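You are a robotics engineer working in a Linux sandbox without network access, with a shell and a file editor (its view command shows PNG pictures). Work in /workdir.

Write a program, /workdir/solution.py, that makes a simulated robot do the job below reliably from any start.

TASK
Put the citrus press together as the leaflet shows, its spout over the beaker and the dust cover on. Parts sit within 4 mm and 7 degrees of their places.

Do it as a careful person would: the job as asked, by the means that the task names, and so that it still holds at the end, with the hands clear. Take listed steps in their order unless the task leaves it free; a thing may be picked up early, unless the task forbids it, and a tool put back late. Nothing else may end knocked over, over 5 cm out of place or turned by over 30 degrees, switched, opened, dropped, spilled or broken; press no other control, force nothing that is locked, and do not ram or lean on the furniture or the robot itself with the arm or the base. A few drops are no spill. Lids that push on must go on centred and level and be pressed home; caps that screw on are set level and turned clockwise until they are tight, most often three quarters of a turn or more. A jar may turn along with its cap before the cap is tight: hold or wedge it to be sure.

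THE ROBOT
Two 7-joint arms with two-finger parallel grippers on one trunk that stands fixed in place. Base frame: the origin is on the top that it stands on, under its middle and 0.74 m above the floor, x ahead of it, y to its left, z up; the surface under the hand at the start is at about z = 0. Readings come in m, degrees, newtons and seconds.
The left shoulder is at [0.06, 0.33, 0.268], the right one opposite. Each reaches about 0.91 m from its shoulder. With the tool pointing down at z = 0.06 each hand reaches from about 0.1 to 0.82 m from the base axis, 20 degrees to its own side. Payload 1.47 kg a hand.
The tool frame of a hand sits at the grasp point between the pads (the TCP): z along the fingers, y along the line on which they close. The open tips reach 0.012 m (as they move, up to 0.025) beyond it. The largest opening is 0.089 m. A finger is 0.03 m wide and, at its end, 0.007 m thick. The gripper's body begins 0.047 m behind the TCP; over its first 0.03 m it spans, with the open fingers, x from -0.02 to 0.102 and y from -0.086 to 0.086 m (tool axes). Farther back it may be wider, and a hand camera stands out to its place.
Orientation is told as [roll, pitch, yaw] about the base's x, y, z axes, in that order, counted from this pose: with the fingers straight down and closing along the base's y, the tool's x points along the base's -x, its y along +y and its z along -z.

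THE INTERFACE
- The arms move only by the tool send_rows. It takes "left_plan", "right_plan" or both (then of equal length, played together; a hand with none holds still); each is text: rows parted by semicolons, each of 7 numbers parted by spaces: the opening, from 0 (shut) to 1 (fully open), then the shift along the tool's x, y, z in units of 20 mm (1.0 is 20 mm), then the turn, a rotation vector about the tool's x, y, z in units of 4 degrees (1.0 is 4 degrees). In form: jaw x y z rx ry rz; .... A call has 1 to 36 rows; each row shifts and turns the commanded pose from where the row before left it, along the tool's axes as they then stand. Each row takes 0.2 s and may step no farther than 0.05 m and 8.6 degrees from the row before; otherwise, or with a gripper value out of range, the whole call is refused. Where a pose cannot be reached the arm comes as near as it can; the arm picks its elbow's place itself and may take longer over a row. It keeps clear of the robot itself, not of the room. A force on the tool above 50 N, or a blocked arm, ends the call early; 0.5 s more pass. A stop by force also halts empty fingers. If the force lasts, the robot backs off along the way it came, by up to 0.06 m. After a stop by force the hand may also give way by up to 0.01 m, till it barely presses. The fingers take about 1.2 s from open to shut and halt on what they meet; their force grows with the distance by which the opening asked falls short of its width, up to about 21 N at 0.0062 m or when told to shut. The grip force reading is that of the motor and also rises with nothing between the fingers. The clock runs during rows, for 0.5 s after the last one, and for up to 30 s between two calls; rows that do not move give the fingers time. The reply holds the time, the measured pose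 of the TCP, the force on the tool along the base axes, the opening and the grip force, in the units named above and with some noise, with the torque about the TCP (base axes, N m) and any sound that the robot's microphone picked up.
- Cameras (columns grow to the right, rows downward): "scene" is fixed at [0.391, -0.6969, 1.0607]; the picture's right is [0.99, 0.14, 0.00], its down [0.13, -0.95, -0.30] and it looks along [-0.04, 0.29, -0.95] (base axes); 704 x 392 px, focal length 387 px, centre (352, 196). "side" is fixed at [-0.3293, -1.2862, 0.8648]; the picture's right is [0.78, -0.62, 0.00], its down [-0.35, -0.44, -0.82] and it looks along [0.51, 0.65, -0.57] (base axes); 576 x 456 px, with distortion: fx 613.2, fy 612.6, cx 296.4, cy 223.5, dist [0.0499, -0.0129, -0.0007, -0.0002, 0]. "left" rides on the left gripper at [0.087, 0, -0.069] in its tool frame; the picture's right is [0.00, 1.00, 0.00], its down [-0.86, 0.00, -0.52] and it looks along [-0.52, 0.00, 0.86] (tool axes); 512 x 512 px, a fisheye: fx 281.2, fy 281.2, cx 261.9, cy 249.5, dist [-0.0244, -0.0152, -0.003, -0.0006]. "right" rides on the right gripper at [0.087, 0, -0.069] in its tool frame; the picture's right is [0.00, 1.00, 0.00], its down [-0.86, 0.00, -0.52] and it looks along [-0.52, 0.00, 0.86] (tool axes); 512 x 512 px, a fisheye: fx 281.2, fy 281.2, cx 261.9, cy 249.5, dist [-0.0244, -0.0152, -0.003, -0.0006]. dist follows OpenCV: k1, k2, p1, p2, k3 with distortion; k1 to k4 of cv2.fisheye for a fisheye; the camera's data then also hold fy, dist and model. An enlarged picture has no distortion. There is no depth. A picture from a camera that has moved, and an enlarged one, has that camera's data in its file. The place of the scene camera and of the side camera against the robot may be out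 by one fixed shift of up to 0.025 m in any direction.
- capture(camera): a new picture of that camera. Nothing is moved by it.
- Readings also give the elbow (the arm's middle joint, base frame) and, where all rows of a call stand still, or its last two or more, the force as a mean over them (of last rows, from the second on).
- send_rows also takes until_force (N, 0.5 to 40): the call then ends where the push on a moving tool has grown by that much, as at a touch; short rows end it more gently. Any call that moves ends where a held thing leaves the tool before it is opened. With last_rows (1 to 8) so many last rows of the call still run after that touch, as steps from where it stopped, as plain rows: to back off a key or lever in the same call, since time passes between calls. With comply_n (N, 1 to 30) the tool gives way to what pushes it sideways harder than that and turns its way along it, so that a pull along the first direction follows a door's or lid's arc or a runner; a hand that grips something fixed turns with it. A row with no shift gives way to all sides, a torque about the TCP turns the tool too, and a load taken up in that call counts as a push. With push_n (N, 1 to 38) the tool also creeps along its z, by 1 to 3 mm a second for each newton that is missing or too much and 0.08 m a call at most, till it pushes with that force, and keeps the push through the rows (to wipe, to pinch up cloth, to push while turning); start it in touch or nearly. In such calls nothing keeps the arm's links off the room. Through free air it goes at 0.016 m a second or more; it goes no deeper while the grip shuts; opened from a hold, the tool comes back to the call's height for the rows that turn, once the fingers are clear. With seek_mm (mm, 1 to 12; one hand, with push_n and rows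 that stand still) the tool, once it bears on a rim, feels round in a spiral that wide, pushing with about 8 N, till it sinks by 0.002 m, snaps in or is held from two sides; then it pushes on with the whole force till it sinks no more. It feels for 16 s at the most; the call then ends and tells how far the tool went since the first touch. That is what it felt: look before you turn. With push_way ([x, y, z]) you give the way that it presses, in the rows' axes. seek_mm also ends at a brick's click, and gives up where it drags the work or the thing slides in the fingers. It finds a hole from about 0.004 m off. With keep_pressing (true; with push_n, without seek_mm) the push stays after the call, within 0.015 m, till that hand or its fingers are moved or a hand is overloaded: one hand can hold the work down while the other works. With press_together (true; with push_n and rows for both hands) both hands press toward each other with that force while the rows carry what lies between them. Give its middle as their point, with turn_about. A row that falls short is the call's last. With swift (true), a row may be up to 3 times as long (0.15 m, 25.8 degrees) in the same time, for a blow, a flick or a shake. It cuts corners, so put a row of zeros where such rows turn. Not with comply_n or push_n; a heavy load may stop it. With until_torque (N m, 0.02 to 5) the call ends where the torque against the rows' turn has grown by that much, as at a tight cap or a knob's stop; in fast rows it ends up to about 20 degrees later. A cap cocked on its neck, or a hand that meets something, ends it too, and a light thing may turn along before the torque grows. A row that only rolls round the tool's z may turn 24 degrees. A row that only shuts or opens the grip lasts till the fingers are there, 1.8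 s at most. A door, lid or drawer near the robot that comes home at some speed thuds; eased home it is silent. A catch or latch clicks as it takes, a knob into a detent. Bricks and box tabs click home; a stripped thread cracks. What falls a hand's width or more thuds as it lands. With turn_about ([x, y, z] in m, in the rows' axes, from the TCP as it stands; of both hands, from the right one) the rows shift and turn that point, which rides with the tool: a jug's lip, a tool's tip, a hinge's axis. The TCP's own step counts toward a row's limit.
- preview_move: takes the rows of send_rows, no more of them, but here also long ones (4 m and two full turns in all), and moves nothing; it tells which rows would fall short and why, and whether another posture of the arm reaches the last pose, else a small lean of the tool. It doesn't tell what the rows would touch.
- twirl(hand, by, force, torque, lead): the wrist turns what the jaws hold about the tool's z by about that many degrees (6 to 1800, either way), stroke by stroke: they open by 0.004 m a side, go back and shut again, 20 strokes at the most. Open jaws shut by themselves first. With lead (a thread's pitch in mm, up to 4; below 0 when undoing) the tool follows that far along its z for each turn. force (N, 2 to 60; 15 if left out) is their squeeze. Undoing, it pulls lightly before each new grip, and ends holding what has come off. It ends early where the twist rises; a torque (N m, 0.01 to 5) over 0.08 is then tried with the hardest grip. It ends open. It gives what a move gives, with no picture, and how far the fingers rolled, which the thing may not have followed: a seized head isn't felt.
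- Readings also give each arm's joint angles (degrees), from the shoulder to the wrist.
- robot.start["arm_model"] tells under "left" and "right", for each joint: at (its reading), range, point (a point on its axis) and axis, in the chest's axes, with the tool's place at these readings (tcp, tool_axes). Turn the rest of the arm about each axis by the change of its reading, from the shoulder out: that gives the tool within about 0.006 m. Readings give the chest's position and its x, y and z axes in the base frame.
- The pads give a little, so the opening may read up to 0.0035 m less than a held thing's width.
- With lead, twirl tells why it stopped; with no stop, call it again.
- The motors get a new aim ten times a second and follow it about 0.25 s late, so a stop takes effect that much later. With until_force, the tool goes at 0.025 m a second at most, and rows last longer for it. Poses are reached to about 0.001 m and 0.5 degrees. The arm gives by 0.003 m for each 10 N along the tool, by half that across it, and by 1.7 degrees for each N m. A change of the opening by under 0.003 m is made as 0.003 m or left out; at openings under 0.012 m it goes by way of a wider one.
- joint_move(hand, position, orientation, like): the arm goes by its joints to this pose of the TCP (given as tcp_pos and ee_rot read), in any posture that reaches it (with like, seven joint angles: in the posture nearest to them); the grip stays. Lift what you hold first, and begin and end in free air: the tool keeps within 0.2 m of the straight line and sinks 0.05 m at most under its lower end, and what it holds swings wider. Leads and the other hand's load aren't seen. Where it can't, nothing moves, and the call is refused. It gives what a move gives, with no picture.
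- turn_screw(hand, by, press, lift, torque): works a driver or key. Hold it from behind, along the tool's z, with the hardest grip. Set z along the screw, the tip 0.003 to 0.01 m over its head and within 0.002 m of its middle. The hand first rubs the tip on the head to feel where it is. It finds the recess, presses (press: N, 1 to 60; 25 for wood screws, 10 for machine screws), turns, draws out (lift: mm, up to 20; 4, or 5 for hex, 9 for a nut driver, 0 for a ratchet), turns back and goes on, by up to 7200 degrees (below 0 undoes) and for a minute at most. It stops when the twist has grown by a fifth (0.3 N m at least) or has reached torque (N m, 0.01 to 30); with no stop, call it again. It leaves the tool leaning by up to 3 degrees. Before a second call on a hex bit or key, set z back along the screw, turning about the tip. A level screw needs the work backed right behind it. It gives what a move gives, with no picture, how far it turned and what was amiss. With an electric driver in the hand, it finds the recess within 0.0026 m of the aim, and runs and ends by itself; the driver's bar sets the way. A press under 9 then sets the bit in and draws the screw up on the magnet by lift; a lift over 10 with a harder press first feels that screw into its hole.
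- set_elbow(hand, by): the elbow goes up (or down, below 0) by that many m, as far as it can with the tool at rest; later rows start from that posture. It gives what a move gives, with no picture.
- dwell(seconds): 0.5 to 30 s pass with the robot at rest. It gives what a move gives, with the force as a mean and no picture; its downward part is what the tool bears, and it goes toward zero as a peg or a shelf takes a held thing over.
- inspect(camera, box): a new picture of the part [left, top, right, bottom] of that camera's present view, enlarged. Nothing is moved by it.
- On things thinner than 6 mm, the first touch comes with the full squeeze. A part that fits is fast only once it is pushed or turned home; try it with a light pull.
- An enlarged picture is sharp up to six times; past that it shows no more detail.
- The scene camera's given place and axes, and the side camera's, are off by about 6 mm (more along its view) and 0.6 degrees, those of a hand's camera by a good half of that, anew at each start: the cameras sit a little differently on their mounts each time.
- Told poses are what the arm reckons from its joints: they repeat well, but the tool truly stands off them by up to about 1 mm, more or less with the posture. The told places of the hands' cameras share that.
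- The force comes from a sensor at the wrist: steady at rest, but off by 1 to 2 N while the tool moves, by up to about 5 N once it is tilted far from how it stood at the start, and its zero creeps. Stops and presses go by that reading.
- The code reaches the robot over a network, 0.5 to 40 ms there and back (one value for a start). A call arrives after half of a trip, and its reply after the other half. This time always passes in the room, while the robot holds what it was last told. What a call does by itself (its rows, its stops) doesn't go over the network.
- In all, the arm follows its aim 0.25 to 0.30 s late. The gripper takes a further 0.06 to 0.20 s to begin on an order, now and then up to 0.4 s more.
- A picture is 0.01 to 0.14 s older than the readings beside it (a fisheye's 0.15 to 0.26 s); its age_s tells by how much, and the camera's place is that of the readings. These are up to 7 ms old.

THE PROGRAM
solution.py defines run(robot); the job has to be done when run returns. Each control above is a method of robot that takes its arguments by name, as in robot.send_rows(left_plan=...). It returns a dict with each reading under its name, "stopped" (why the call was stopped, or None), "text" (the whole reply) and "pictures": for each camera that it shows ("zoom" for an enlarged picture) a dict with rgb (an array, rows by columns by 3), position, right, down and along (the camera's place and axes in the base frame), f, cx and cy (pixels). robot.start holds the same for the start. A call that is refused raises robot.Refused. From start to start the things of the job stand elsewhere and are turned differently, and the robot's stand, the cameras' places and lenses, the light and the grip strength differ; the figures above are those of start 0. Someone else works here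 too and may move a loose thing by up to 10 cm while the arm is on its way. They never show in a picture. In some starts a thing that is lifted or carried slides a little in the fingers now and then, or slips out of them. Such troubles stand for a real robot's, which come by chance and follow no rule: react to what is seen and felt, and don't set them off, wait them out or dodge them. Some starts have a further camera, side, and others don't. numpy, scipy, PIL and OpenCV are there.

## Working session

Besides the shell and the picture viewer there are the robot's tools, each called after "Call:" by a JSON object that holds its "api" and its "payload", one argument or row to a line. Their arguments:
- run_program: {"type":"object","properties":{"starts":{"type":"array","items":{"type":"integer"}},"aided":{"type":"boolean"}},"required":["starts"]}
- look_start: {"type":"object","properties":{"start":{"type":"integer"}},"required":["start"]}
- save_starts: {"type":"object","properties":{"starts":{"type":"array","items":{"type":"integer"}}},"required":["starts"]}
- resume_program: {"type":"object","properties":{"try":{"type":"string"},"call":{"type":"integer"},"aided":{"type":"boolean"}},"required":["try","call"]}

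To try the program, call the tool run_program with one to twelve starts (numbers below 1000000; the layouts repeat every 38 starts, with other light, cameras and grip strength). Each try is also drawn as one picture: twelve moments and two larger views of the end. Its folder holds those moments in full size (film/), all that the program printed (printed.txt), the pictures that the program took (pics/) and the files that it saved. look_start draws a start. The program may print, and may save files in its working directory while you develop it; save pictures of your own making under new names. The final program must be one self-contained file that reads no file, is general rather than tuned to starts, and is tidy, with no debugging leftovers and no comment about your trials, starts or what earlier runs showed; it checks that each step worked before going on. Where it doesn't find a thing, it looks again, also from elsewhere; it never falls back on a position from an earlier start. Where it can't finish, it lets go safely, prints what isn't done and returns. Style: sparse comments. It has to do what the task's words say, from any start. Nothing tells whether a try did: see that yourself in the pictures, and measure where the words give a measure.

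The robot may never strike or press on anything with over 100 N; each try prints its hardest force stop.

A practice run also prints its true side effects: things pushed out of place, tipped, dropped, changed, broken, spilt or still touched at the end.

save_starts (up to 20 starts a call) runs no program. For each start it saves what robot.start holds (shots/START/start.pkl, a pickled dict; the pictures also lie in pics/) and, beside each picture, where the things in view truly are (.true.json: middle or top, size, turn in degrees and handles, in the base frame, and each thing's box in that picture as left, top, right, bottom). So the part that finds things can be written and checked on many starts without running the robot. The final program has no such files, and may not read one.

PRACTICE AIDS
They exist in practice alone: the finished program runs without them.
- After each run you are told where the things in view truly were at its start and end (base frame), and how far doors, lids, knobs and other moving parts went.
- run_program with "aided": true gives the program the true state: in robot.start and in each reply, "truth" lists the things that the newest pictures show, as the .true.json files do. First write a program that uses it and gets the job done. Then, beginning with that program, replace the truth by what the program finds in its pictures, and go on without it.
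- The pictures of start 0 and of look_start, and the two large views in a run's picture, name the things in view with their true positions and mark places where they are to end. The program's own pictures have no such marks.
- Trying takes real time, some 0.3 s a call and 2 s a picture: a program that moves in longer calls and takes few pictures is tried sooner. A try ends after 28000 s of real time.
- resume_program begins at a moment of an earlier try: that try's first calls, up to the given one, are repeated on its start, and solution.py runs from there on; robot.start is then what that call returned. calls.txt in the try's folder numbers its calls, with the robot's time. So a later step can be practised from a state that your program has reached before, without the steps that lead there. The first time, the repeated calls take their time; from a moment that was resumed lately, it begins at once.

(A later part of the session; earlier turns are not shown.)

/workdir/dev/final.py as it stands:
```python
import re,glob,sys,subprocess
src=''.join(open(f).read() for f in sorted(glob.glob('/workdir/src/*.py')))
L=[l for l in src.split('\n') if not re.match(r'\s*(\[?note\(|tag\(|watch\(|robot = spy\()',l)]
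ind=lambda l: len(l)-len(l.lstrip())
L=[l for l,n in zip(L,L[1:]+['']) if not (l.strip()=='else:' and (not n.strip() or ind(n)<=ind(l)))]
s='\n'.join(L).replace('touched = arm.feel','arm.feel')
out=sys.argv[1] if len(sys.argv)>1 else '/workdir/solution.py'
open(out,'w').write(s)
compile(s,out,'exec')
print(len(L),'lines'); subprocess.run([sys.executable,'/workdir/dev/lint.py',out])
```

Call:
{"api": "run_program", "payload": {
  "starts": [115,117,119,120,121,122,124,125]
}}

```text
start 115: the program ran to its end; ended at 2151 s after 1002 calls; force stops 0; side effects: none; picture: runs/036_start115/film.png
truly, at the start (base frame, m): citrus press base middle [0.388, 0.099, 0.057], turned -96.0 degrees; drip dish middle [0.255, 0.222, 0.01], turned -92.0 degrees; juice beaker middle [0.096, -0.081, 0.033], turned -68.0 degrees; drive spindle middle [0.268, -0.244, 0.027], turned 83.0 degrees; spouted juice bowl middle [0.508, 0.265, 0.023], turned -82.0 degrees; pulp strainer middle [0.217, 0.367, 0.015], turned -126.0 degrees; pulp paddle middle [0.38, -0.254, 0.006], turned -173.0 degrees; small reamer cone middle [0.309, -0.121, 0.019], turned -18.0 degrees; large reamer cone middle [0.151, 0.076, 0.024], turned -92.0 degrees; dust cover middle [0.445, -0.1, 0.043], turned -94.0 degrees; leaflet middle [0.64, -0.148, 0.133], turned -90.0 degrees; oregano pot middle [0.425, 0.53, 0.043], turned -85.0 degrees; paprika pot middle [0.335, 0.53, 0.043], turned -82.0 degrees
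truly, at the end (base frame, m): citrus press base middle [0.388, 0.099, 0.057], turned -96.0 degrees; drip dish middle [0.326, 0.106, 0.016], turned -114.0 degrees; juice beaker middle [0.326, 0.107, 0.043], turned 91.0 degrees; drive spindle middle [0.428, 0.095, 0.13], turned 174.0 degrees; spouted juice bowl middle [0.409, 0.097, 0.118], turned -96.0 degrees; pulp strainer middle [0.428, 0.095, 0.141], turned 67.0 degrees; pulp paddle middle [0.428, 0.095, 0.14], turned -96.0 degrees; small reamer cone middle [0.428, 0.095, 0.165], turned -7.0 degrees; large reamer cone middle [0.151, 0.076, 0.024], turned -92.0 degrees; dust cover middle [0.445, -0.1, 0.043], turned -94.0 degrees; cumin pot middle [0.255, 0.7, 0.043], turned -96.0 degrees; bamboo caddy middle [0.39, 0.81, 0.023], turned -90.0 degrees; sea salt tin middle [0.255, 0.9, 0.041], turned -87.0 degrees; pepper pot middle [0.35, 0.615, 0.043], turned -76.0 degrees; juniper pot middle [0.26, 0.615, 0.043], turned -93.0 degrees; turmeric pot middle [0.44, 0.615, 0.043], turned -102.0 degrees
truly, parts that move: brown mailer front wall turns from 90 (shut) to 0 (open) degrees: 0 at the start, 0 to 0 on the way, 0 at the end; brown mailer right outer wall turns from 90 (shut) to 0 (open) degrees: -0 at the start, -0 to -0 on the way, -0 at the end; brown mailer left back ear turns from 90 (shut) to 0 (open) degrees: 0 at the start, 0 to 0 on the way, 0 at the end; brown mailer left lid wing turns from 90 (shut) to 0 (open) degrees: 0 at the start, 0 to 0 on the way, 0 at the end; brown mailer left outer wall turns from 90 (shut) to 0 (open) degrees: -0 at the start, -0 to -0 on the way, -0 at the end; brown mailer left inner wall turns from 90 (shut) to 0 (open) degrees: 0 at the start, 0 to 0 on the way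, 0 at the end; brown mailer back wall turns from 90 (shut) to 0 (open) degrees: -0 at the start, -0 to -0 on the way, -0 at the end; brown mailer left wall top turns from 90 (shut) to 0 (open) degrees: 0 at the start, 0 to 0 on the way, 0 at the end
Looking again: the dish is not where it was.
Looking again: the strainer slipped out of the fingers.
Looking again: the large cone is not where it was.
Looking again: the large cone was not found.
Looking again: the large cone was not found.
Looking again: the large cone was not found.
Looking again: the large cone was not found.
Looking again: the large cone was not found.
Looking again: the large cone was not found.
Looking again: the large cone was not found.
Stopped: the large cone was not found. Not in place: large cone, cover.

start 117: the program ran to its end; ended at 583 s after 337 calls; force stops 0; side effects: none; picture: runs/036_start117/film.png
truly, at the start (base frame, m): citrus press base middle [0.383, 0.033, 0.057], turned -98.0 degrees; drip dish middle [0.166, 0.156, 0.01], turned -23.0 degrees; juice beaker middle [0.416, -0.315, 0.033], turned 0.0 degrees; drive spindle middle [0.48, -0.275, 0.027], turned -7.0 degrees; spouted juice bowl middle [0.484, 0.235, 0.023], turned 25.0 degrees; pulp strainer middle [0.217, 0.291, 0.015], turned 15.0 degrees; pulp paddle middle [0.187, -0.049, 0.006], turned -70.0 degrees; small reamer cone middle [0.142, -0.21, 0.019], turned 175.0 degrees; large reamer cone middle [0.271, -0.229, 0.024], turned 120.0 degrees; dust cover middle [0.39, -0.13, 0.043], turned -87.0 degrees; leaflet middle [0.622, -0.228, 0.133], turned -94.0 degrees; oregano pot middle [0.425, 0.43, 0.043], turned -85.0 degrees; paprika pot middle [0.335, 0.43, 0.043], turned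 -82.0 degrees
truly, at the end (base frame, m): citrus press base middle [0.383, 0.033, 0.057], turned -98.0 degrees; drip dish middle [0.323, 0.042, 0.016], turned 61.0 degrees; juice beaker middle [0.323, 0.043, 0.043], turned -23.0 degrees; drive spindle middle [0.422, 0.028, 0.129], turned -8.0 degrees; spouted juice bowl middle [0.404, 0.03, 0.118], turned -99.0 degrees; pulp strainer middle [0.423, 0.028, 0.141], turned -8.0 degrees; pulp paddle middle [0.423, 0.028, 0.14], turned -98.0 degrees; large reamer cone middle [0.423, 0.027, 0.173], turned 156.0 degrees; dust cover middle [0.424, 0.027, 0.183], turned -65.0 degrees; brown mailer front wall middle [0.02, -0.8, 0.002], turned to 0.0 degrees (shut 90.0, open 0.0); brown mailer right front ear middle [0.021, -0.909, 0.002], turned to -0.0 degrees (shut 90.0, open 0.0); brown mailer left front ear middle [0.021, -0.691, 0.002], turned to -0.0 degrees (shut 90.0, open 0.0); leaflet middle [0.622, -0.228, 0.133], turned -94.0 degrees; brown mailer middle [0.104, -0.8, 0.002], turned -90.0 degrees
truly, parts that move: brown mailer front wall turns from 90 (shut) to 0 (open) degrees: 0 at the start, 0 to 0 on the way, 0 at the end; brown mailer left front ear turns from 90 (shut) to 0 (open) degrees: -0 at the start, -0 to -0 on the way, -0 at the end; brown mailer left back ear turns from 90 (shut) to 0 (open) degrees: 0 at the start, 0 to 0 on the way, 0 at the end; brown mailer left inner wall turns from 90 (shut) to 0 (open) degrees: 0 at the start, 0 to 0 on the way, 0 at the end; brown mailer left lid wing turns from 90 (shut) to 0 (open) degrees: 0 at the start, 0 to 0 on the way, 0 at the end; brown mailer left outer wall turns from 90 (shut) to 0 (open) degrees: -0 at the start, -0 to -0 on the way,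 -0 at the end; brown mailer back wall turns from 90 (shut) to 0 (open) degrees: -0 at the start, -0 to -0 on the way, -0 at the end; brown mailer left wall top turns from 90 (shut) to 0 (open) degrees: 0 at the start, 0 to 0 on the way, 0 at the end

start 119: the program ran to its end; ended at 675 s after 382 calls; force stops 0; side effects: none; picture: runs/036_start119/film.png
truly, at the start (base frame, m): citrus press base middle [0.361, 0.139, 0.057], turned 122.0 degrees; drip dish middle [0.169, 0.078, 0.01], turned 178.0 degrees; juice beaker middle [0.303, -0.099, 0.033], turned 169.0 degrees; drive spindle middle [0.208, 0.313, 0.027], turned 98.0 degrees; spouted juice bowl middle [0.5, 0.361, 0.023], turned 78.0 degrees; pulp strainer middle [0.295, 0.357, 0.015], turned -92.0 degrees; pulp paddle middle [0.355, -0.315, 0.006], turned 179.0 degrees; small reamer cone middle [0.197, -0.026, 0.019], turned -58.0 degrees; large reamer cone middle [0.254, -0.218, 0.024], turned -19.0 degrees; dust cover middle [0.435, -0.099, 0.043], turned -64.0 degrees; leaflet middle [0.634, -0.17, 0.133], turned -90.0 degrees
truly, at the end (base frame, m): citrus press base middle [0.361, 0.139, 0.057], turned 122.0 degrees; drip dish middle [0.414, 0.172, 0.016], turned 104.0 degrees; juice beaker middle [0.416, 0.174, 0.043], turned -175.0 degrees; drive spindle middle [0.327, 0.118, 0.129], turned 31.0 degrees; spouted juice bowl middle [0.344, 0.128, 0.118], turned 120.0 degrees; pulp strainer middle [0.327, 0.12, 0.141], turned -70.0 degrees; pulp paddle middle [0.328, 0.119, 0.14], turned -58.0 degrees; small reamer cone middle [0.327, 0.119, 0.165], turned -58.0 degrees; large reamer cone middle [0.327, 0.118, 0.173], turned 12.0 degrees; dust cover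 middle [0.326, 0.119, 0.183], turned -53.0 degrees; brown mailer right front ear middle [0.021, -0.809, 0.002], turned to -0.0 degrees (shut 90.0, open 0.0); brown mailer front wall middle [0.02, -0.7, 0.002], turned to 0.0 degrees (shut 90.0, open 0.0); brown mailer right wall top middle [0.103, -0.851, 0.002], turned to 0.0 degrees (shut 90.0, open 0.0); brown mailer right outer wall middle [0.103, -0.818, 0.002], turned to -0.0 degrees (shut 90.0, open 0.0); brown mailer right inner wall middle [0.103, -0.883, 0.002], turned to 0.0 degrees (shut 90.0, open 0.0)
truly, parts that move: brown mailer front wall turns from 90 (shut) to 0 (open) degrees: 0 at the start, 0 to 0 on the way, 0 at the end; brown mailer right outer wall turns from 90 (shut) to 0 (open) degrees: -0 at the start, -0 to -0 on the way, -0 at the end; brown mailer left back ear turns from 90 (shut) to 0 (open) degrees: 0 at the start, 0 to 0 on the way, 0 at the end; brown mailer left lid wing turns from 90 (shut) to 0 (open) degrees: 0 at the start, 0 to 0 on the way, 0 at the end; brown mailer left inner wall turns from 90 (shut) to 0 (open) degrees: 0 at the start, 0 to 0 on the way, 0 at the end; brown mailer back wall turns from 90 (shut) to 0 (open) degrees: -0 at the start, -0 to -0 on the way, -0 at the end; brown mailer lid turns from 90 (shut) to 0 (open) degrees: -0 at the start, -0 to -0 on the way, -0 at the end; brown mailer left outer wall turns from 90 (shut) to 0 (open) degrees: -0 at the start, -0 to -0 on the way, -0 at the end
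Looking again: the bowl is not where it was.

start 120: the program ran to its end; ended at 833 s after 449 calls; force stops 0; side effects: none; picture: runs/036_start120/film.png
truly, at the start (base frame, m): citrus press base middle [0.438, -0.089, 0.057], turned -179.0 degrees; drip dish middle [0.356, 0.083, 0.01], turned 9.0 degrees; juice beaker middle [0.275, -0.087, 0.033], turned -58.0 degrees; drive spindle middle [0.314, 0.201, 0.027], turned 25.0 degrees; spouted juice bowl middle [0.539, 0.194, 0.023], turned -79.0 degrees; pulp strainer middle [0.285, 0.299, 0.015], turned -84.0 degrees; pulp paddle middle [0.187, 0.099, 0.006], turned -134.0 degrees; small reamer cone middle [0.282, -0.204, 0.019], turned 132.0 degrees; large reamer cone middle [0.41, -0.271, 0.024], turned -74.0 degrees; dust cover middle [0.129, -0.105, 0.043], turned -85.0 degrees; leaflet middle [0.63, -0.326, 0.133], turned -87.0 degrees; paprika pot middle [0.335, 0.43, 0.043], turned -82.0 degrees; oregano pot middle [0.425, 0.43, 0.043], turned -85.0 degrees
truly, at the end (base frame, m): citrus press base middle [0.438, -0.089, 0.057], turned -179.0 degrees; drip dish middle [0.437, -0.027, 0.016], turned -8.0 degrees; juice beaker middle [0.436, -0.026, 0.043], turned 3.0 degrees; drive spindle middle [0.439, -0.129, 0.129], turned 0.0 degrees; spouted juice bowl middle [0.439, -0.11, 0.118], turned -179.0 degrees; pulp strainer middle [0.439, -0.13, 0.141], turned 156.0 degrees; pulp paddle middle [0.439, -0.129, 0.14], turned -179.0 degrees; small reamer cone middle [0.439, -0.129, 0.165], turned 179.0 degrees; large reamer cone middle [0.438, -0.129, 0.173], turned -133.0 degrees; dust cover middle [0.439, -0.129, 0.183], turned -53.0 degrees; brown mailer front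 wall middle [0.02, -0.8, 0.002], turned to 0.0 degrees (shut 90.0, open 0.0); brown mailer right front ear middle [0.021, -0.909, 0.002], turned to -0.0 degrees (shut 90.0, open 0.0); leaflet middle [0.63, -0.326, 0.133], turned -87.0 degrees; brown mailer left front ear middle [0.021, -0.691, 0.002], turned to -0.0 degrees (shut 90.0, open 0.0); brown mailer middle [0.104, -0.8, 0.002], turned -90.0 degrees
truly, parts that move: brown mailer front wall turns from 90 (shut) to 0 (open) degrees: 0 at the start, 0 to 0 on the way, 0 at the end; brown mailer right front ear turns from 90 (shut) to 0 (open) degrees: -0 at the start, -0 to -0 on the way, -0 at the end; brown mailer left front ear turns from 90 (shut) to 0 (open) degrees: -0 at the start, -0 to -0 on the way, -0 at the end; brown mailer left back ear turns from 90 (shut) to 0 (open) degrees: 0 at the start, 0 to 0 on the way, 0 at the end; brown mailer left inner wall turns from 90 (shut) to 0 (open) degrees: 0 at the start, 0 to 0 on the way, 0 at the end; brown mailer left lid wing turns from 90 (shut) to 0 (open) degrees: 0 at the start, 0 to 0 on the way, 0 at the end; brown mailer left wall top turns from 90 (shut) to 0 (open) degrees: 0 at the start, 0 to 0 on the way, 0 at the end; brown mailer left outer wall turns from 90 (shut) to 0 (open) degrees: -0 at the start, -0 to -0 on the way, -0 at the end
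Looking again: the dish slipped out of the fingers.
Looking again: the bowl slipped out of the fingers.

start 121: the program ran to its end; ended at 588 s after 351 calls; force stops 0; side effects: none; picture: runs/036_start121/film.png
truly, at the start (base frame, m): citrus press base middle [0.452, 0.056, 0.057], turned -100.0 degrees; drip dish middle [0.158, 0.08, 0.01], turned 165.0 degrees; juice beaker middle [0.417, -0.341, 0.033], turned -157.0 degrees; drive spindle middle [0.224, -0.087, 0.027], turned 135.0 degrees; spouted juice bowl middle [0.432, 0.274, 0.023], turned -157.0 degrees; pulp strainer middle [0.224, 0.267, 0.015], turned -87.0 degrees; pulp paddle middle [0.213, -0.241, 0.006], turned 158.0 degrees; small reamer cone middle [0.258, 0.057, 0.019], turned 105.0 degrees; large reamer cone middle [0.125, -0.026, 0.024], turned 38.0 degrees; dust cover middle [0.424, -0.128, 0.043], turned -83.0 degrees; leaflet middle [0.627, -0.252, 0.133], turned -87.0 degrees; oregano pot middle [0.425, 0.43, 0.043], turned -85.0 degrees; paprika pot middle [0.335, 0.43, 0.043], turned -82.0 degrees; turmeric pot middle [0.44, 0.515, 0.043], turned -102.0 degrees; pepper pot middle [0.35, 0.515, 0.043], turned -76.0 degrees
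truly, at the end (base frame, m): citrus press base middle [0.452, 0.056, 0.057], turned -100.0 degrees; drip dish middle [0.391, 0.066, 0.016], turned -131.0 degrees; juice beaker middle [0.391, 0.066, 0.043], turned -91.0 degrees; drive spindle middle [0.491, 0.049, 0.129], turned 170.0 degrees; spouted juice bowl middle [0.473, 0.052, 0.118], turned -99.0 degrees; pulp strainer middle [0.491, 0.049, 0.141], turned -125.0 degrees; pulp paddle middle [0.491, 0.05, 0.14], turned 80.0 degrees; small reamer cone middle [0.491, 0.049, 0.165], turned 80.0 degrees; large reamer cone middle [0.491, 0.049, 0.173], turned 28.0 degrees; dust cover middle [0.492, 0.049, 0.183], turned -79.0 degrees; brown mailer front wall middle [0.02, -0.8, 0.002], turned to 0.0 degrees (shut 90.0, open 0.0); brown mailer right front ear middle [0.021, -0.909, 0.002], turned to -0.0 degrees (shut 90.0, open 0.0); brown mailer left front ear middle [0.021, -0.691, 0.002], turned to -0.0 degrees (shut 90.0, open 0.0); leaflet middle [0.627, -0.252, 0.133], turned -87.0 degrees; brown mailer middle [0.104, -0.8, 0.002], turned -90.0 degrees
truly, parts that move: brown mailer front wall turns from 90 (shut) to 0 (open) degrees: 0 at the start, 0 to 0 on the way, 0 at the end; brown mailer right front ear turns from 90 (shut) to 0 (open) degrees: -0 at the start, -0 to -0 on the way, -0 at the end; brown mailer left front ear turns from 90 (shut) to 0 (open) degrees: -0 at the start, -0 to -0 on the way, -0 at the end; brown mailer left back ear turns from 90 (shut) to 0 (open) degrees: 0 at the start, 0 to 0 on the way, 0 at the end; brown mailer left inner wall turns from 90 (shut) to 0 (open) degrees: 0 at the start, 0 to 0 on the way, 0 at the end; brown mailer left lid wing turns from 90 (shut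) to 0 (open) degrees: 0 at the start, 0 to 0 on the way, 0 at the end; brown mailer left wall top turns from 90 (shut) to 0 (open) degrees: 0 at the start, 0 to 0 on the way, 0 at the end; brown mailer left outer wall turns from 90 (shut) to 0 (open) degrees: -0 at the start, -0 to -0 on the way, -0 at the end
Looking again: the beaker is not where it was.

start 122: the program ran to its end; ended at 512 s after 306 calls; force stops 0; side effects: none; picture: runs/036_start122/film.png
truly, at the start (base frame, m): citrus press base middle [0.174, 0.009, 0.057], turned 177.0 degrees; drip dish middle [0.155, 0.217, 0.01], turned 48.0 degrees; juice beaker middle [0.395, -0.013, 0.033], turned -160.0 degrees; drive spindle middle [0.363, -0.419, 0.027], turned 116.0 degrees; spouted juice bowl middle [0.496, 0.145, 0.023], turned 11.0 degrees; pulp strainer middle [0.324, 0.265, 0.015], turned -80.0 degrees; pulp paddle middle [0.315, 0.032, 0.006], turned 73.0 degrees; small reamer cone middle [0.175, -0.174, 0.019], turned 20.0 degrees; large reamer cone middle [0.233, -0.269, 0.024], turned -118.0 degrees; dust cover middle [0.372, -0.193, 0.043], turned -91.0 degrees; leaflet middle [0.636, -0.312, 0.133], turned -91.0 degrees; oregano pot middle [0.425, 0.43, 0.043], turned -85.0 degrees; paprika pot middle [0.335, 0.43, 0.043], turned -82.0 degrees
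truly, at the end (base frame, m): citrus press base middle [0.174, 0.009, 0.057], turned 177.0 degrees; drip dish middle [0.178, 0.071, 0.016], turned 107.0 degrees; juice beaker middle [0.178, 0.072, 0.043], turned -118.0 degrees; drive spindle middle [0.172, -0.031, 0.129], turned -93.0 degrees; spouted juice bowl middle [0.173, -0.011, 0.118], turned 177.0 degrees; pulp strainer middle [0.171, -0.031, 0.141], turned -52.0 degrees; pulp paddle middle [0.172, -0.032, 0.14], turned -3.0 degrees; small reamer cone middle [0.172, -0.032, 0.165], turned -89.0 degrees; large reamer cone middle [0.172, -0.032, 0.173], turned -166.0 degrees; dust cover middle [0.171, -0.031, 0.183], turned -94.0 degrees; brown mailer front wall middle [0.02, -0.8, 0.002], turned to 0.0 degrees (shut 90.0, open 0.0); brown mailer right front ear middle [0.021, -0.909, 0.002], turned to -0.0 degrees (shut 90.0, open 0.0); brown mailer left front ear middle [0.021, -0.691, 0.002], turned to -0.0 degrees (shut 90.0, open 0.0); brown mailer middle [0.103, -0.8, 0.002], turned -90.0 degrees
truly, parts that move: brown mailer front wall turns from 90 (shut) to 0 (open) degrees: 0 at the start, 0 to 0 on the way, 0 at the end; brown mailer right front ear turns from 90 (shut) to 0 (open) degrees: -0 at the start, -0 to -0 on the way, -0 at the end; brown mailer left front ear turns from 90 (shut) to 0 (open) degrees: -0 at the start, -0 to -0 on the way, -0 at the end; brown mailer left back ear turns from 90 (shut) to 0 (open) degrees: 0 at the start, 0 to 0 on the way, 0 at the end; brown mailer left inner wall turns from 90 (shut) to 0 (open) degrees: 0 at the start, 0 to 0 on the way, 0 at the end; brown mailer left lid wing turns from 90 (shut) to 0 (open) degrees: 0 at the start, 0 to 0 on the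 way, 0 at the end; brown mailer left wall top turns from 90 (shut) to 0 (open) degrees: 0 at the start, 0 to 0 on the way, 0 at the end; brown mailer left outer wall turns from 90 (shut) to 0 (open) degrees: -0 at the start, -0 to -0 on the way, -0 at the end

start 124: the program ran to its end; ended at 498 s after 311 calls; force stops 0; side effects: none; picture: runs/036_start124/film.png
truly, at the start (base frame, m): citrus press base middle [0.375, -0.002, 0.057], turned -89.0 degrees; drip dish middle [0.174, 0.114, 0.01], turned -42.0 degrees; juice beaker middle [0.313, -0.344, 0.033], turned -140.0 degrees; drive spindle middle [0.29, -0.21, 0.027], turned 7.0 degrees; spouted juice bowl middle [0.608, 0.079, 0.023], turned -101.0 degrees; pulp strainer middle [0.315, 0.247, 0.015], turned 82.0 degrees; pulp paddle middle [0.091, -0.074, 0.006], turned 157.0 degrees; small reamer cone middle [0.205, -0.29, 0.019], turned 110.0 degrees; large reamer cone middle [0.192, -0.084, 0.024], turned 66.0 degrees; dust cover middle [0.43, -0.181, 0.043], turned 172.0 degrees; leaflet middle [0.631, -0.323, 0.133], turned -89.0 degrees; oregano pot middle [0.425, 0.43, 0.043], turned -85.0 degrees; paprika pot middle [0.335, 0.43, 0.043], turned -82.0 degrees
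truly, at the end (base frame, m): citrus press base middle [0.375, -0.002, 0.057], turned -89.0 degrees; drip dish middle [0.312, -0.002, 0.016], turned 34.0 degrees; juice beaker middle [0.312, -0.002, 0.043], turned -125.0 degrees; drive spindle middle [0.415, -0.001, 0.129], turned 1.0 degrees; spouted juice bowl middle [0.395, -0.002, 0.118], turned -89.0 degrees; pulp strainer middle [0.415, -0.002, 0.141], turned 54.0 degrees; pulp paddle middle [0.416, -0.002, 0.14], turned 91.0 degrees; small reamer cone middle [0.416, -0.001, 0.165], turned 91.0 degrees; large reamer cone middle [0.416, -0.001, 0.173], turned 52.0 degrees; dust cover middle [0.415, -0.001, 0.183], turned 173.0 degrees
truly, parts that move: brown mailer front wall turns from 90 (shut) to 0 (open) degrees: 0 at the start, 0 to 0 on the way, 0 at the end; brown mailer right front ear turns from 90 (shut) to 0 (open) degrees: -0 at the start, -0 to -0 on the way, -0 at the end; brown mailer left front ear turns from 90 (shut) to 0 (open) degrees: -0 at the start, -0 to -0 on the way, -0 at the end; brown mailer left back ear turns from 90 (shut) to 0 (open) degrees: 0 at the start, 0 to 0 on the way, 0 at the end; brown mailer left inner wall turns from 90 (shut) to 0 (open) degrees: 0 at the start, 0 to 0 on the way, 0 at the end; brown mailer left lid wing turns from 90 (shut) to 0 (open) degrees: 0 at the start, 0 to 0 on the way, 0 at the end; brown mailer left wall top turns from 90 (shut) to 0 (open) degrees: 0 at the start, 0 to 0 on the way, 0 at the end; brown mailer left outer wall turns from 90 (shut) to 0 (open) degrees: -0 at the start, -0 to -0 on the way, -0 at the end

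start 125: the program ran to its end; ended at 599 s after 359 calls; force stops 0; side effects: none; picture: runs/036_start125/film.png
truly, at the start (base frame, m): citrus press base middle [0.375, 0.01, 0.057], turned -90.0 degrees; drip dish middle [0.396, 0.141, 0.01], turned 143.0 degrees; juice beaker middle [0.071, -0.17, 0.033], turned 146.0 degrees; drive spindle middle [0.121, -0.249, 0.027], turned -23.0 degrees; spouted juice bowl middle [0.555, 0.188, 0.023], turned 169.0 degrees; pulp strainer middle [0.334, 0.285, 0.015], turned -156.0 degrees; pulp paddle middle [0.206, 0.074, 0.006], turned 166.0 degrees; small reamer cone middle [0.238, -0.105, 0.019], turned 174.0 degrees; large reamer cone middle [0.229, -0.278, 0.024], turned -37.0 degrees; dust cover middle [0.405, -0.205, 0.043], turned -104.0 degrees; leaflet middle [0.625, -0.208, 0.133], turned -87.0 degrees; paprika pot middle [0.335, 0.43, 0.043], turned -82.0 degrees; oregano pot middle [0.425, 0.43, 0.043], turned -85.0 degrees
truly, at the end (base frame, m): citrus press base middle [0.375, 0.01, 0.057], turned -90.0 degrees; drip dish middle [0.313, 0.01, 0.016], turned -128.0 degrees; juice beaker middle [0.314, 0.009, 0.043], turned 176.0 degrees; drive spindle middle [0.415, 0.01, 0.129], turned 180.0 degrees; spouted juice bowl middle [0.396, 0.01, 0.118], turned -91.0 degrees; pulp strainer middle [0.417, 0.01, 0.141], turned -113.0 degrees; pulp paddle middle [0.415, 0.011, 0.14], turned 90.0 degrees; small reamer cone middle [0.416, 0.01, 0.165], turned 180.0 degrees; large reamer cone middle [0.417, 0.011, 0.173], turned 7.0 degrees; dust cover middle [0.416, 0.01, 0.183], turned -73.0 degrees; leaflet middle [0.625, -0.208, 0.133], turned -87.0 degrees
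truly, parts that move: brown mailer left front ear turns from 90 (shut) to 0 (open) degrees: -0 at the start, -0 to -0 on the way, -0 at the end; brown mailer front wall turns from 90 (shut) to 0 (open) degrees: 0 at the start, 0 to 0 on the way, 0 at the end; brown mailer left back ear turns from 90 (shut) to 0 (open) degrees: 0 at the start, 0 to 0 on the way, 0 at the end; brown mailer left inner wall turns from 90 (shut) to 0 (open) degrees: 0 at the start, 0 to 0 on the way, 0 at the end; brown mailer left lid wing turns from 90 (shut) to 0 (open) degrees: 0 at the start, 0 to 0 on the way, 0 at the end; brown mailer left wall top turns from 90 (shut) to 0 (open) degrees: 0 at the start, 0 to 0 on the way, 0 at the end; brown mailer left outer wall turns from 90 (shut) to 0 (open) degrees: -0 at the start, -0 to -0 on the way, -0 at the end; brown mailer right front ear turns from 90 (shut) to 0 (open) degrees: -0 at the start, -0 to -0 on the way, -0 at the end
```

```bash
cd /workdir && python3 dev/final.py; grep -n -E "large cone|MISHAP|spots|fallen" runs/036_start115/log.txt | cut -c1-200 | head -60; for r in runs/036_*; do echo $r; grep -E "STOP|NOTE force|heard" $r/log.txt | cut -c1-170; done
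```

```text
1903 lines
9:[26 32s] found large cone [(0.28, 0.15, 0.08), (0.24, 0.25, 0.71)] 
21:[52 98s] MISHAP Mishap('the dish is not where it was') 
29:[75 129s] found large cone [(0.3, 0.15, 0.08), (0.24, 0.25, 0.71)] 
31:[75 129s] spots dish [(0.46, 0.16, 0.21, 0.01), (0.22, 0.26, 0.26, 0.2), (0.1, 0.43, 0.54, 0.04), (0.1, 0.2, 0.37, 0.19)] [0.26 0.22 0.01]
32:[88 177s]   fallen dish [0.16 0.21 0.01] 0.66 at [157. 207.   9.] z-0.5..18.6 tilt 0
92:[229 405s] MISHAP Mishap('the strainer slipped out of the fingers') 
96:[253 435s] found large cone [(0.24, 0.25, 0.71), (0.21, 0.15, 0.08)] 
98:[253 435s] spots strainer [(0.29, 0.34, 0.27, 0.01), (0.18, 0.36, 0.11, 0.11), (0.13, 0.49, 0.14, 0.09), (0.11, 0.11, 0.3, 0.01)] [0.37 0.21 0.02]
99:[266 467s]   fallen strainer [0.34 0.27 0.02] 0.45 at [354. 266.  14.] z-1.2..29.9 tilt 1
142:[362 627s] WAY large cone 1.1 left -12 57 False
143:[371 645s] look large cone 0.17/1.00 (5.6 -11.2 0.0|0.0 0.0 0.0) 
144:[371 645s] MISHAP Mishap('the large cone is not where it was') 
147:[394 676s] spots large cone [(0.4, 0.26, 0.71, 0.04), (0.12, 0.36, 0.93, 0.02), (0.11, 0.42, 0.93, 0.02), (0.1, 0.39, 0.76, 0.15)] [0.25 0.71 0.02]
148:[407 706s]   fallen large cone [0.26 0.7  0.04] 0.17 at [267. 693.  44.] z24.1..81.2 tilt 136
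149:[407 706s]   fallen large cone [0.36 0.81 0.13] 0.17 at [267. 693.  44.] z24.1..81.2 tilt 136
150:[407 706s]   fallen large cone [0.26 0.81 0.16] 0.17 at [267. 693.  44.] z24.1..81.2 tilt 136
151:[407 706s]   fallen large cone [0.26 0.71 0.04] 0.18 at [253. 698.  42.] z18.3..71.8 tilt 166
152:[420 745s]   fallen large cone [0.37 0.93 0.02] 0.09 at [363. 941.  37.] z8.1..65.2 tilt 90
153:[420 745s]   fallen large cone [0.34 1.03 0.02] 0.09 at [363. 941.  37.] z8.1..65.2 tilt 90
154:[420 745s]   fallen large cone [0.32 0.84 0.19] 0.09 at [363. 941.  37.] z8.1..65.2 tilt 90
155:[420 745s]   fallen large cone [0.36 0.93 0.02] 0.09 at [363. 941.  37.] z8.1..65.2 tilt 90
156:[433 781s]   fallen large cone [0.29 0.71 0.1 ] 0.17 at [269. 713.  78.] z41.6..99.6 tilt 65
157:[433 781s]   fallen large cone [0.41 0.86 0.13] 0.17 at [269. 713.  78.] z41.6..99.6 tilt 65
158:[433 781s]   fallen large cone [0.49 0.69 0.12] 0.17 at [269. 713.  78.] z41.6..99.6 tilt 65
159:[433 781s]   fallen large cone [0.39 0.76 0.15] 0.17 at [269. 713.  78.] z41.6..99.6 tilt 65
160:[433 781s] MISHAP Mishap('the large cone was not found') 
163:[454 830s] spots large cone [(0.4, 0.26, 0.71, 0.04), (0.12, 0.36, 0.93, 0.02), (0.11, 0.42, 0.93, 0.02), (0.09, 0.41, 0.8, 0.12)] [0.25 0.71 0.02]
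164:[467 859s]   fallen large cone [0.26 0.7  0.04] 0.17 at [253. 697.  50.] z28.0..84.0 tilt 155
165:[467 859s]   fallen large cone [0.36 0.81 0.13] 0.17 at [253. 697.  50.] z28.0..84.0 tilt 155
166:[467 859s]   fallen large cone [0.26 0.81 0.16] 0.17 at [253. 697.  50.] z28.0..84.0 tilt 155
167:[467 859s]   fallen large cone [0.26 0.71 0.04] 0.17 at [253. 697.  50.] z28.0..84.0 tilt 155
168:[480 901s]   fallen large cone [0.37 0.93 0.02] 0.08 at [362. 940.  37.] z8.1..65.5 tilt 88
169:[480 901s]   fallen large cone [0.34 1.03 0.02] 0.08 at [362. 940.  37.] z8.1..65.5 tilt 88
170:[480 901s]   fallen large cone [0.32 0.83 0.18] 0.08 at [362. 940.  37.] z8.1..65.5 tilt 88
171:[480 901s]   fallen large cone [0.36 0.93 0.02] 0.09 at [362. 940.  37.] z8.2..65.6 tilt 88
172:[493 940s]   fallen large cone [0.43 0.94 0.01] 0.11 at [430. 933.  30.] z1.9..59.1 tilt 91
173:[493 940s]   fallen large cone [0.41 0.83 0.12] 0.11 at [430. 933.  30.] z1.9..59.1 tilt 91
174:[493 940s]   fallen large cone [0.42 0.93 0.02] 0.13 at [423. 942.  30.] z1.7..58.8 tilt 89
175:[506 975s]   fallen large cone [0.36 0.9  0.08] 0.08 at [352. 905.  65.] z37.3..94.8 tilt 93
176:[506 975s]   fallen large cone [0.41 0.9  0.08] 0.08 at [352. 905.  65.] z37.3..94.8 tilt 93
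177:[506 975s]   fallen large cone [0.31 0.75 0.14] 0.08 at [352. 905.  65.] z37.3..94.8 tilt 93
178:[506 975s]   fallen large cone [0.41 0.8  0.12] 0.08 at [352. 905.  65.] z37.3..94.8 tilt 93
179:[506 975s] MISHAP Mishap('the large cone was not found') 
184:[549 1058s] spots large cone [(0.45, 0.26, 0.7, 0.05), (0.15, 0.36, 0.92, 0.03), (0.1, 0.41, 0.8, 0.11), (0.07, 0.33, 0.78, 0.02)] [0.25 0.71 0.02]
185:[560 1087s]   fallen large cone [0.26 0.7  0.04] 0.17 at [253. 697.  50.] z27.8..83.7 tilt 155
186:[560 1087s]   fallen large cone [0.36 0.8  0.13] 0.17 at [253. 697.  50.] z27.8..83.7 tilt 155
187:[560 1087s]   fallen large cone [0.26 0.8  0.17] 0.17 at [253. 697.  50.] z27.8..83.7 tilt 155
188:[560 1087s]   fallen large cone [0.26 0.7  0.05] 0.19 at [262. 701.  60.] z22.5..79.6 tilt 43
189:[573 1128s]   fallen large cone [0.37 0.93 0.02] 0.08 at [363. 941.  38.] z9.9..67.2 tilt 91
190:[573 1128s]   fallen large cone [0.31 0.82 0.18] 0.08 at [363. 941.  38.] z9.9..67.2 tilt 91
191:[573 1128s]   fallen large cone [0.36 0.92 0.03] 0.08 at [363. 941.  38.] z9.9..67.2 tilt 91
192:[586 1165s]   fallen large cone [0.36 0.9  0.07] 0.10 at [351. 900.  63.] z29.4..87.8 tilt 77
193:[586 1165s]   fallen large cone [0.41 0.9  0.07] 0.10 at [417. 903.  58.] z36.4..94.3 tilt 119
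194:[586 1165s]   fallen large cone [0.31 0.75 0.13] 0.10 at [417. 903.  58.] z36.4..94.3 tilt 119
195:[586 1165s]   fallen large cone [0.41 0.8  0.11] 0.10 at [417. 903.  58.] z36.4..94.3 tilt 119
196:[599 1208s]   fallen large cone [0.25 0.68 0.01] 0.14 at [250. 696.  22.] z-3.3..55.1 tilt 102
197:[599 1208s]   fallen large cone [0.43 0.88 0.08] 0.14 at [250. 696.  22.] z-3.3..55.1 tilt 102
198:[599 1208s]   fallen large cone [0.34 0.88 0.11] 0.14 at [250. 696.  22.] z-3.3..55.1 tilt 102
199:[599 1208s]   fallen large cone [0.33 0.78 0.02] 0.14 at [250. 696.  22.] z-3.3..55.1 tilt 102
200:[599 1208s] MISHAP Mishap('the large cone was not found') 
runs/036_start115
   [163 t=299.3] send_rows STOP stopped in row 4 (right hand): it sank and bears again, or is held from two sides; the commanded pose is now the measured one
   [229 t=405.1] send_rows STOP stopped in row 14 (left hand): the held thing left the tool; the commanded pose is now the measured one
   [229] heard thud
runs/036_start117
runs/036_start119
   [139 t=234.2] send_rows STOP stopped in row 4 (left hand): it sank and bears again, or is held from two sides; the commanded pose is now the measured one
runs/036_start120
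   [60 t=107.8] send_rows STOP stopped in row 8 (right hand): the held thing left the tool; the commanded pose is now the measured one
   [60] heard thud
   [206 t=348.9] send_rows STOP stopped in row 4 (left hand): the held thing left the tool; the commanded pose is now the measured one
runs/036_start121
runs/036_start122
runs/036_start124
runs/036_start125
```

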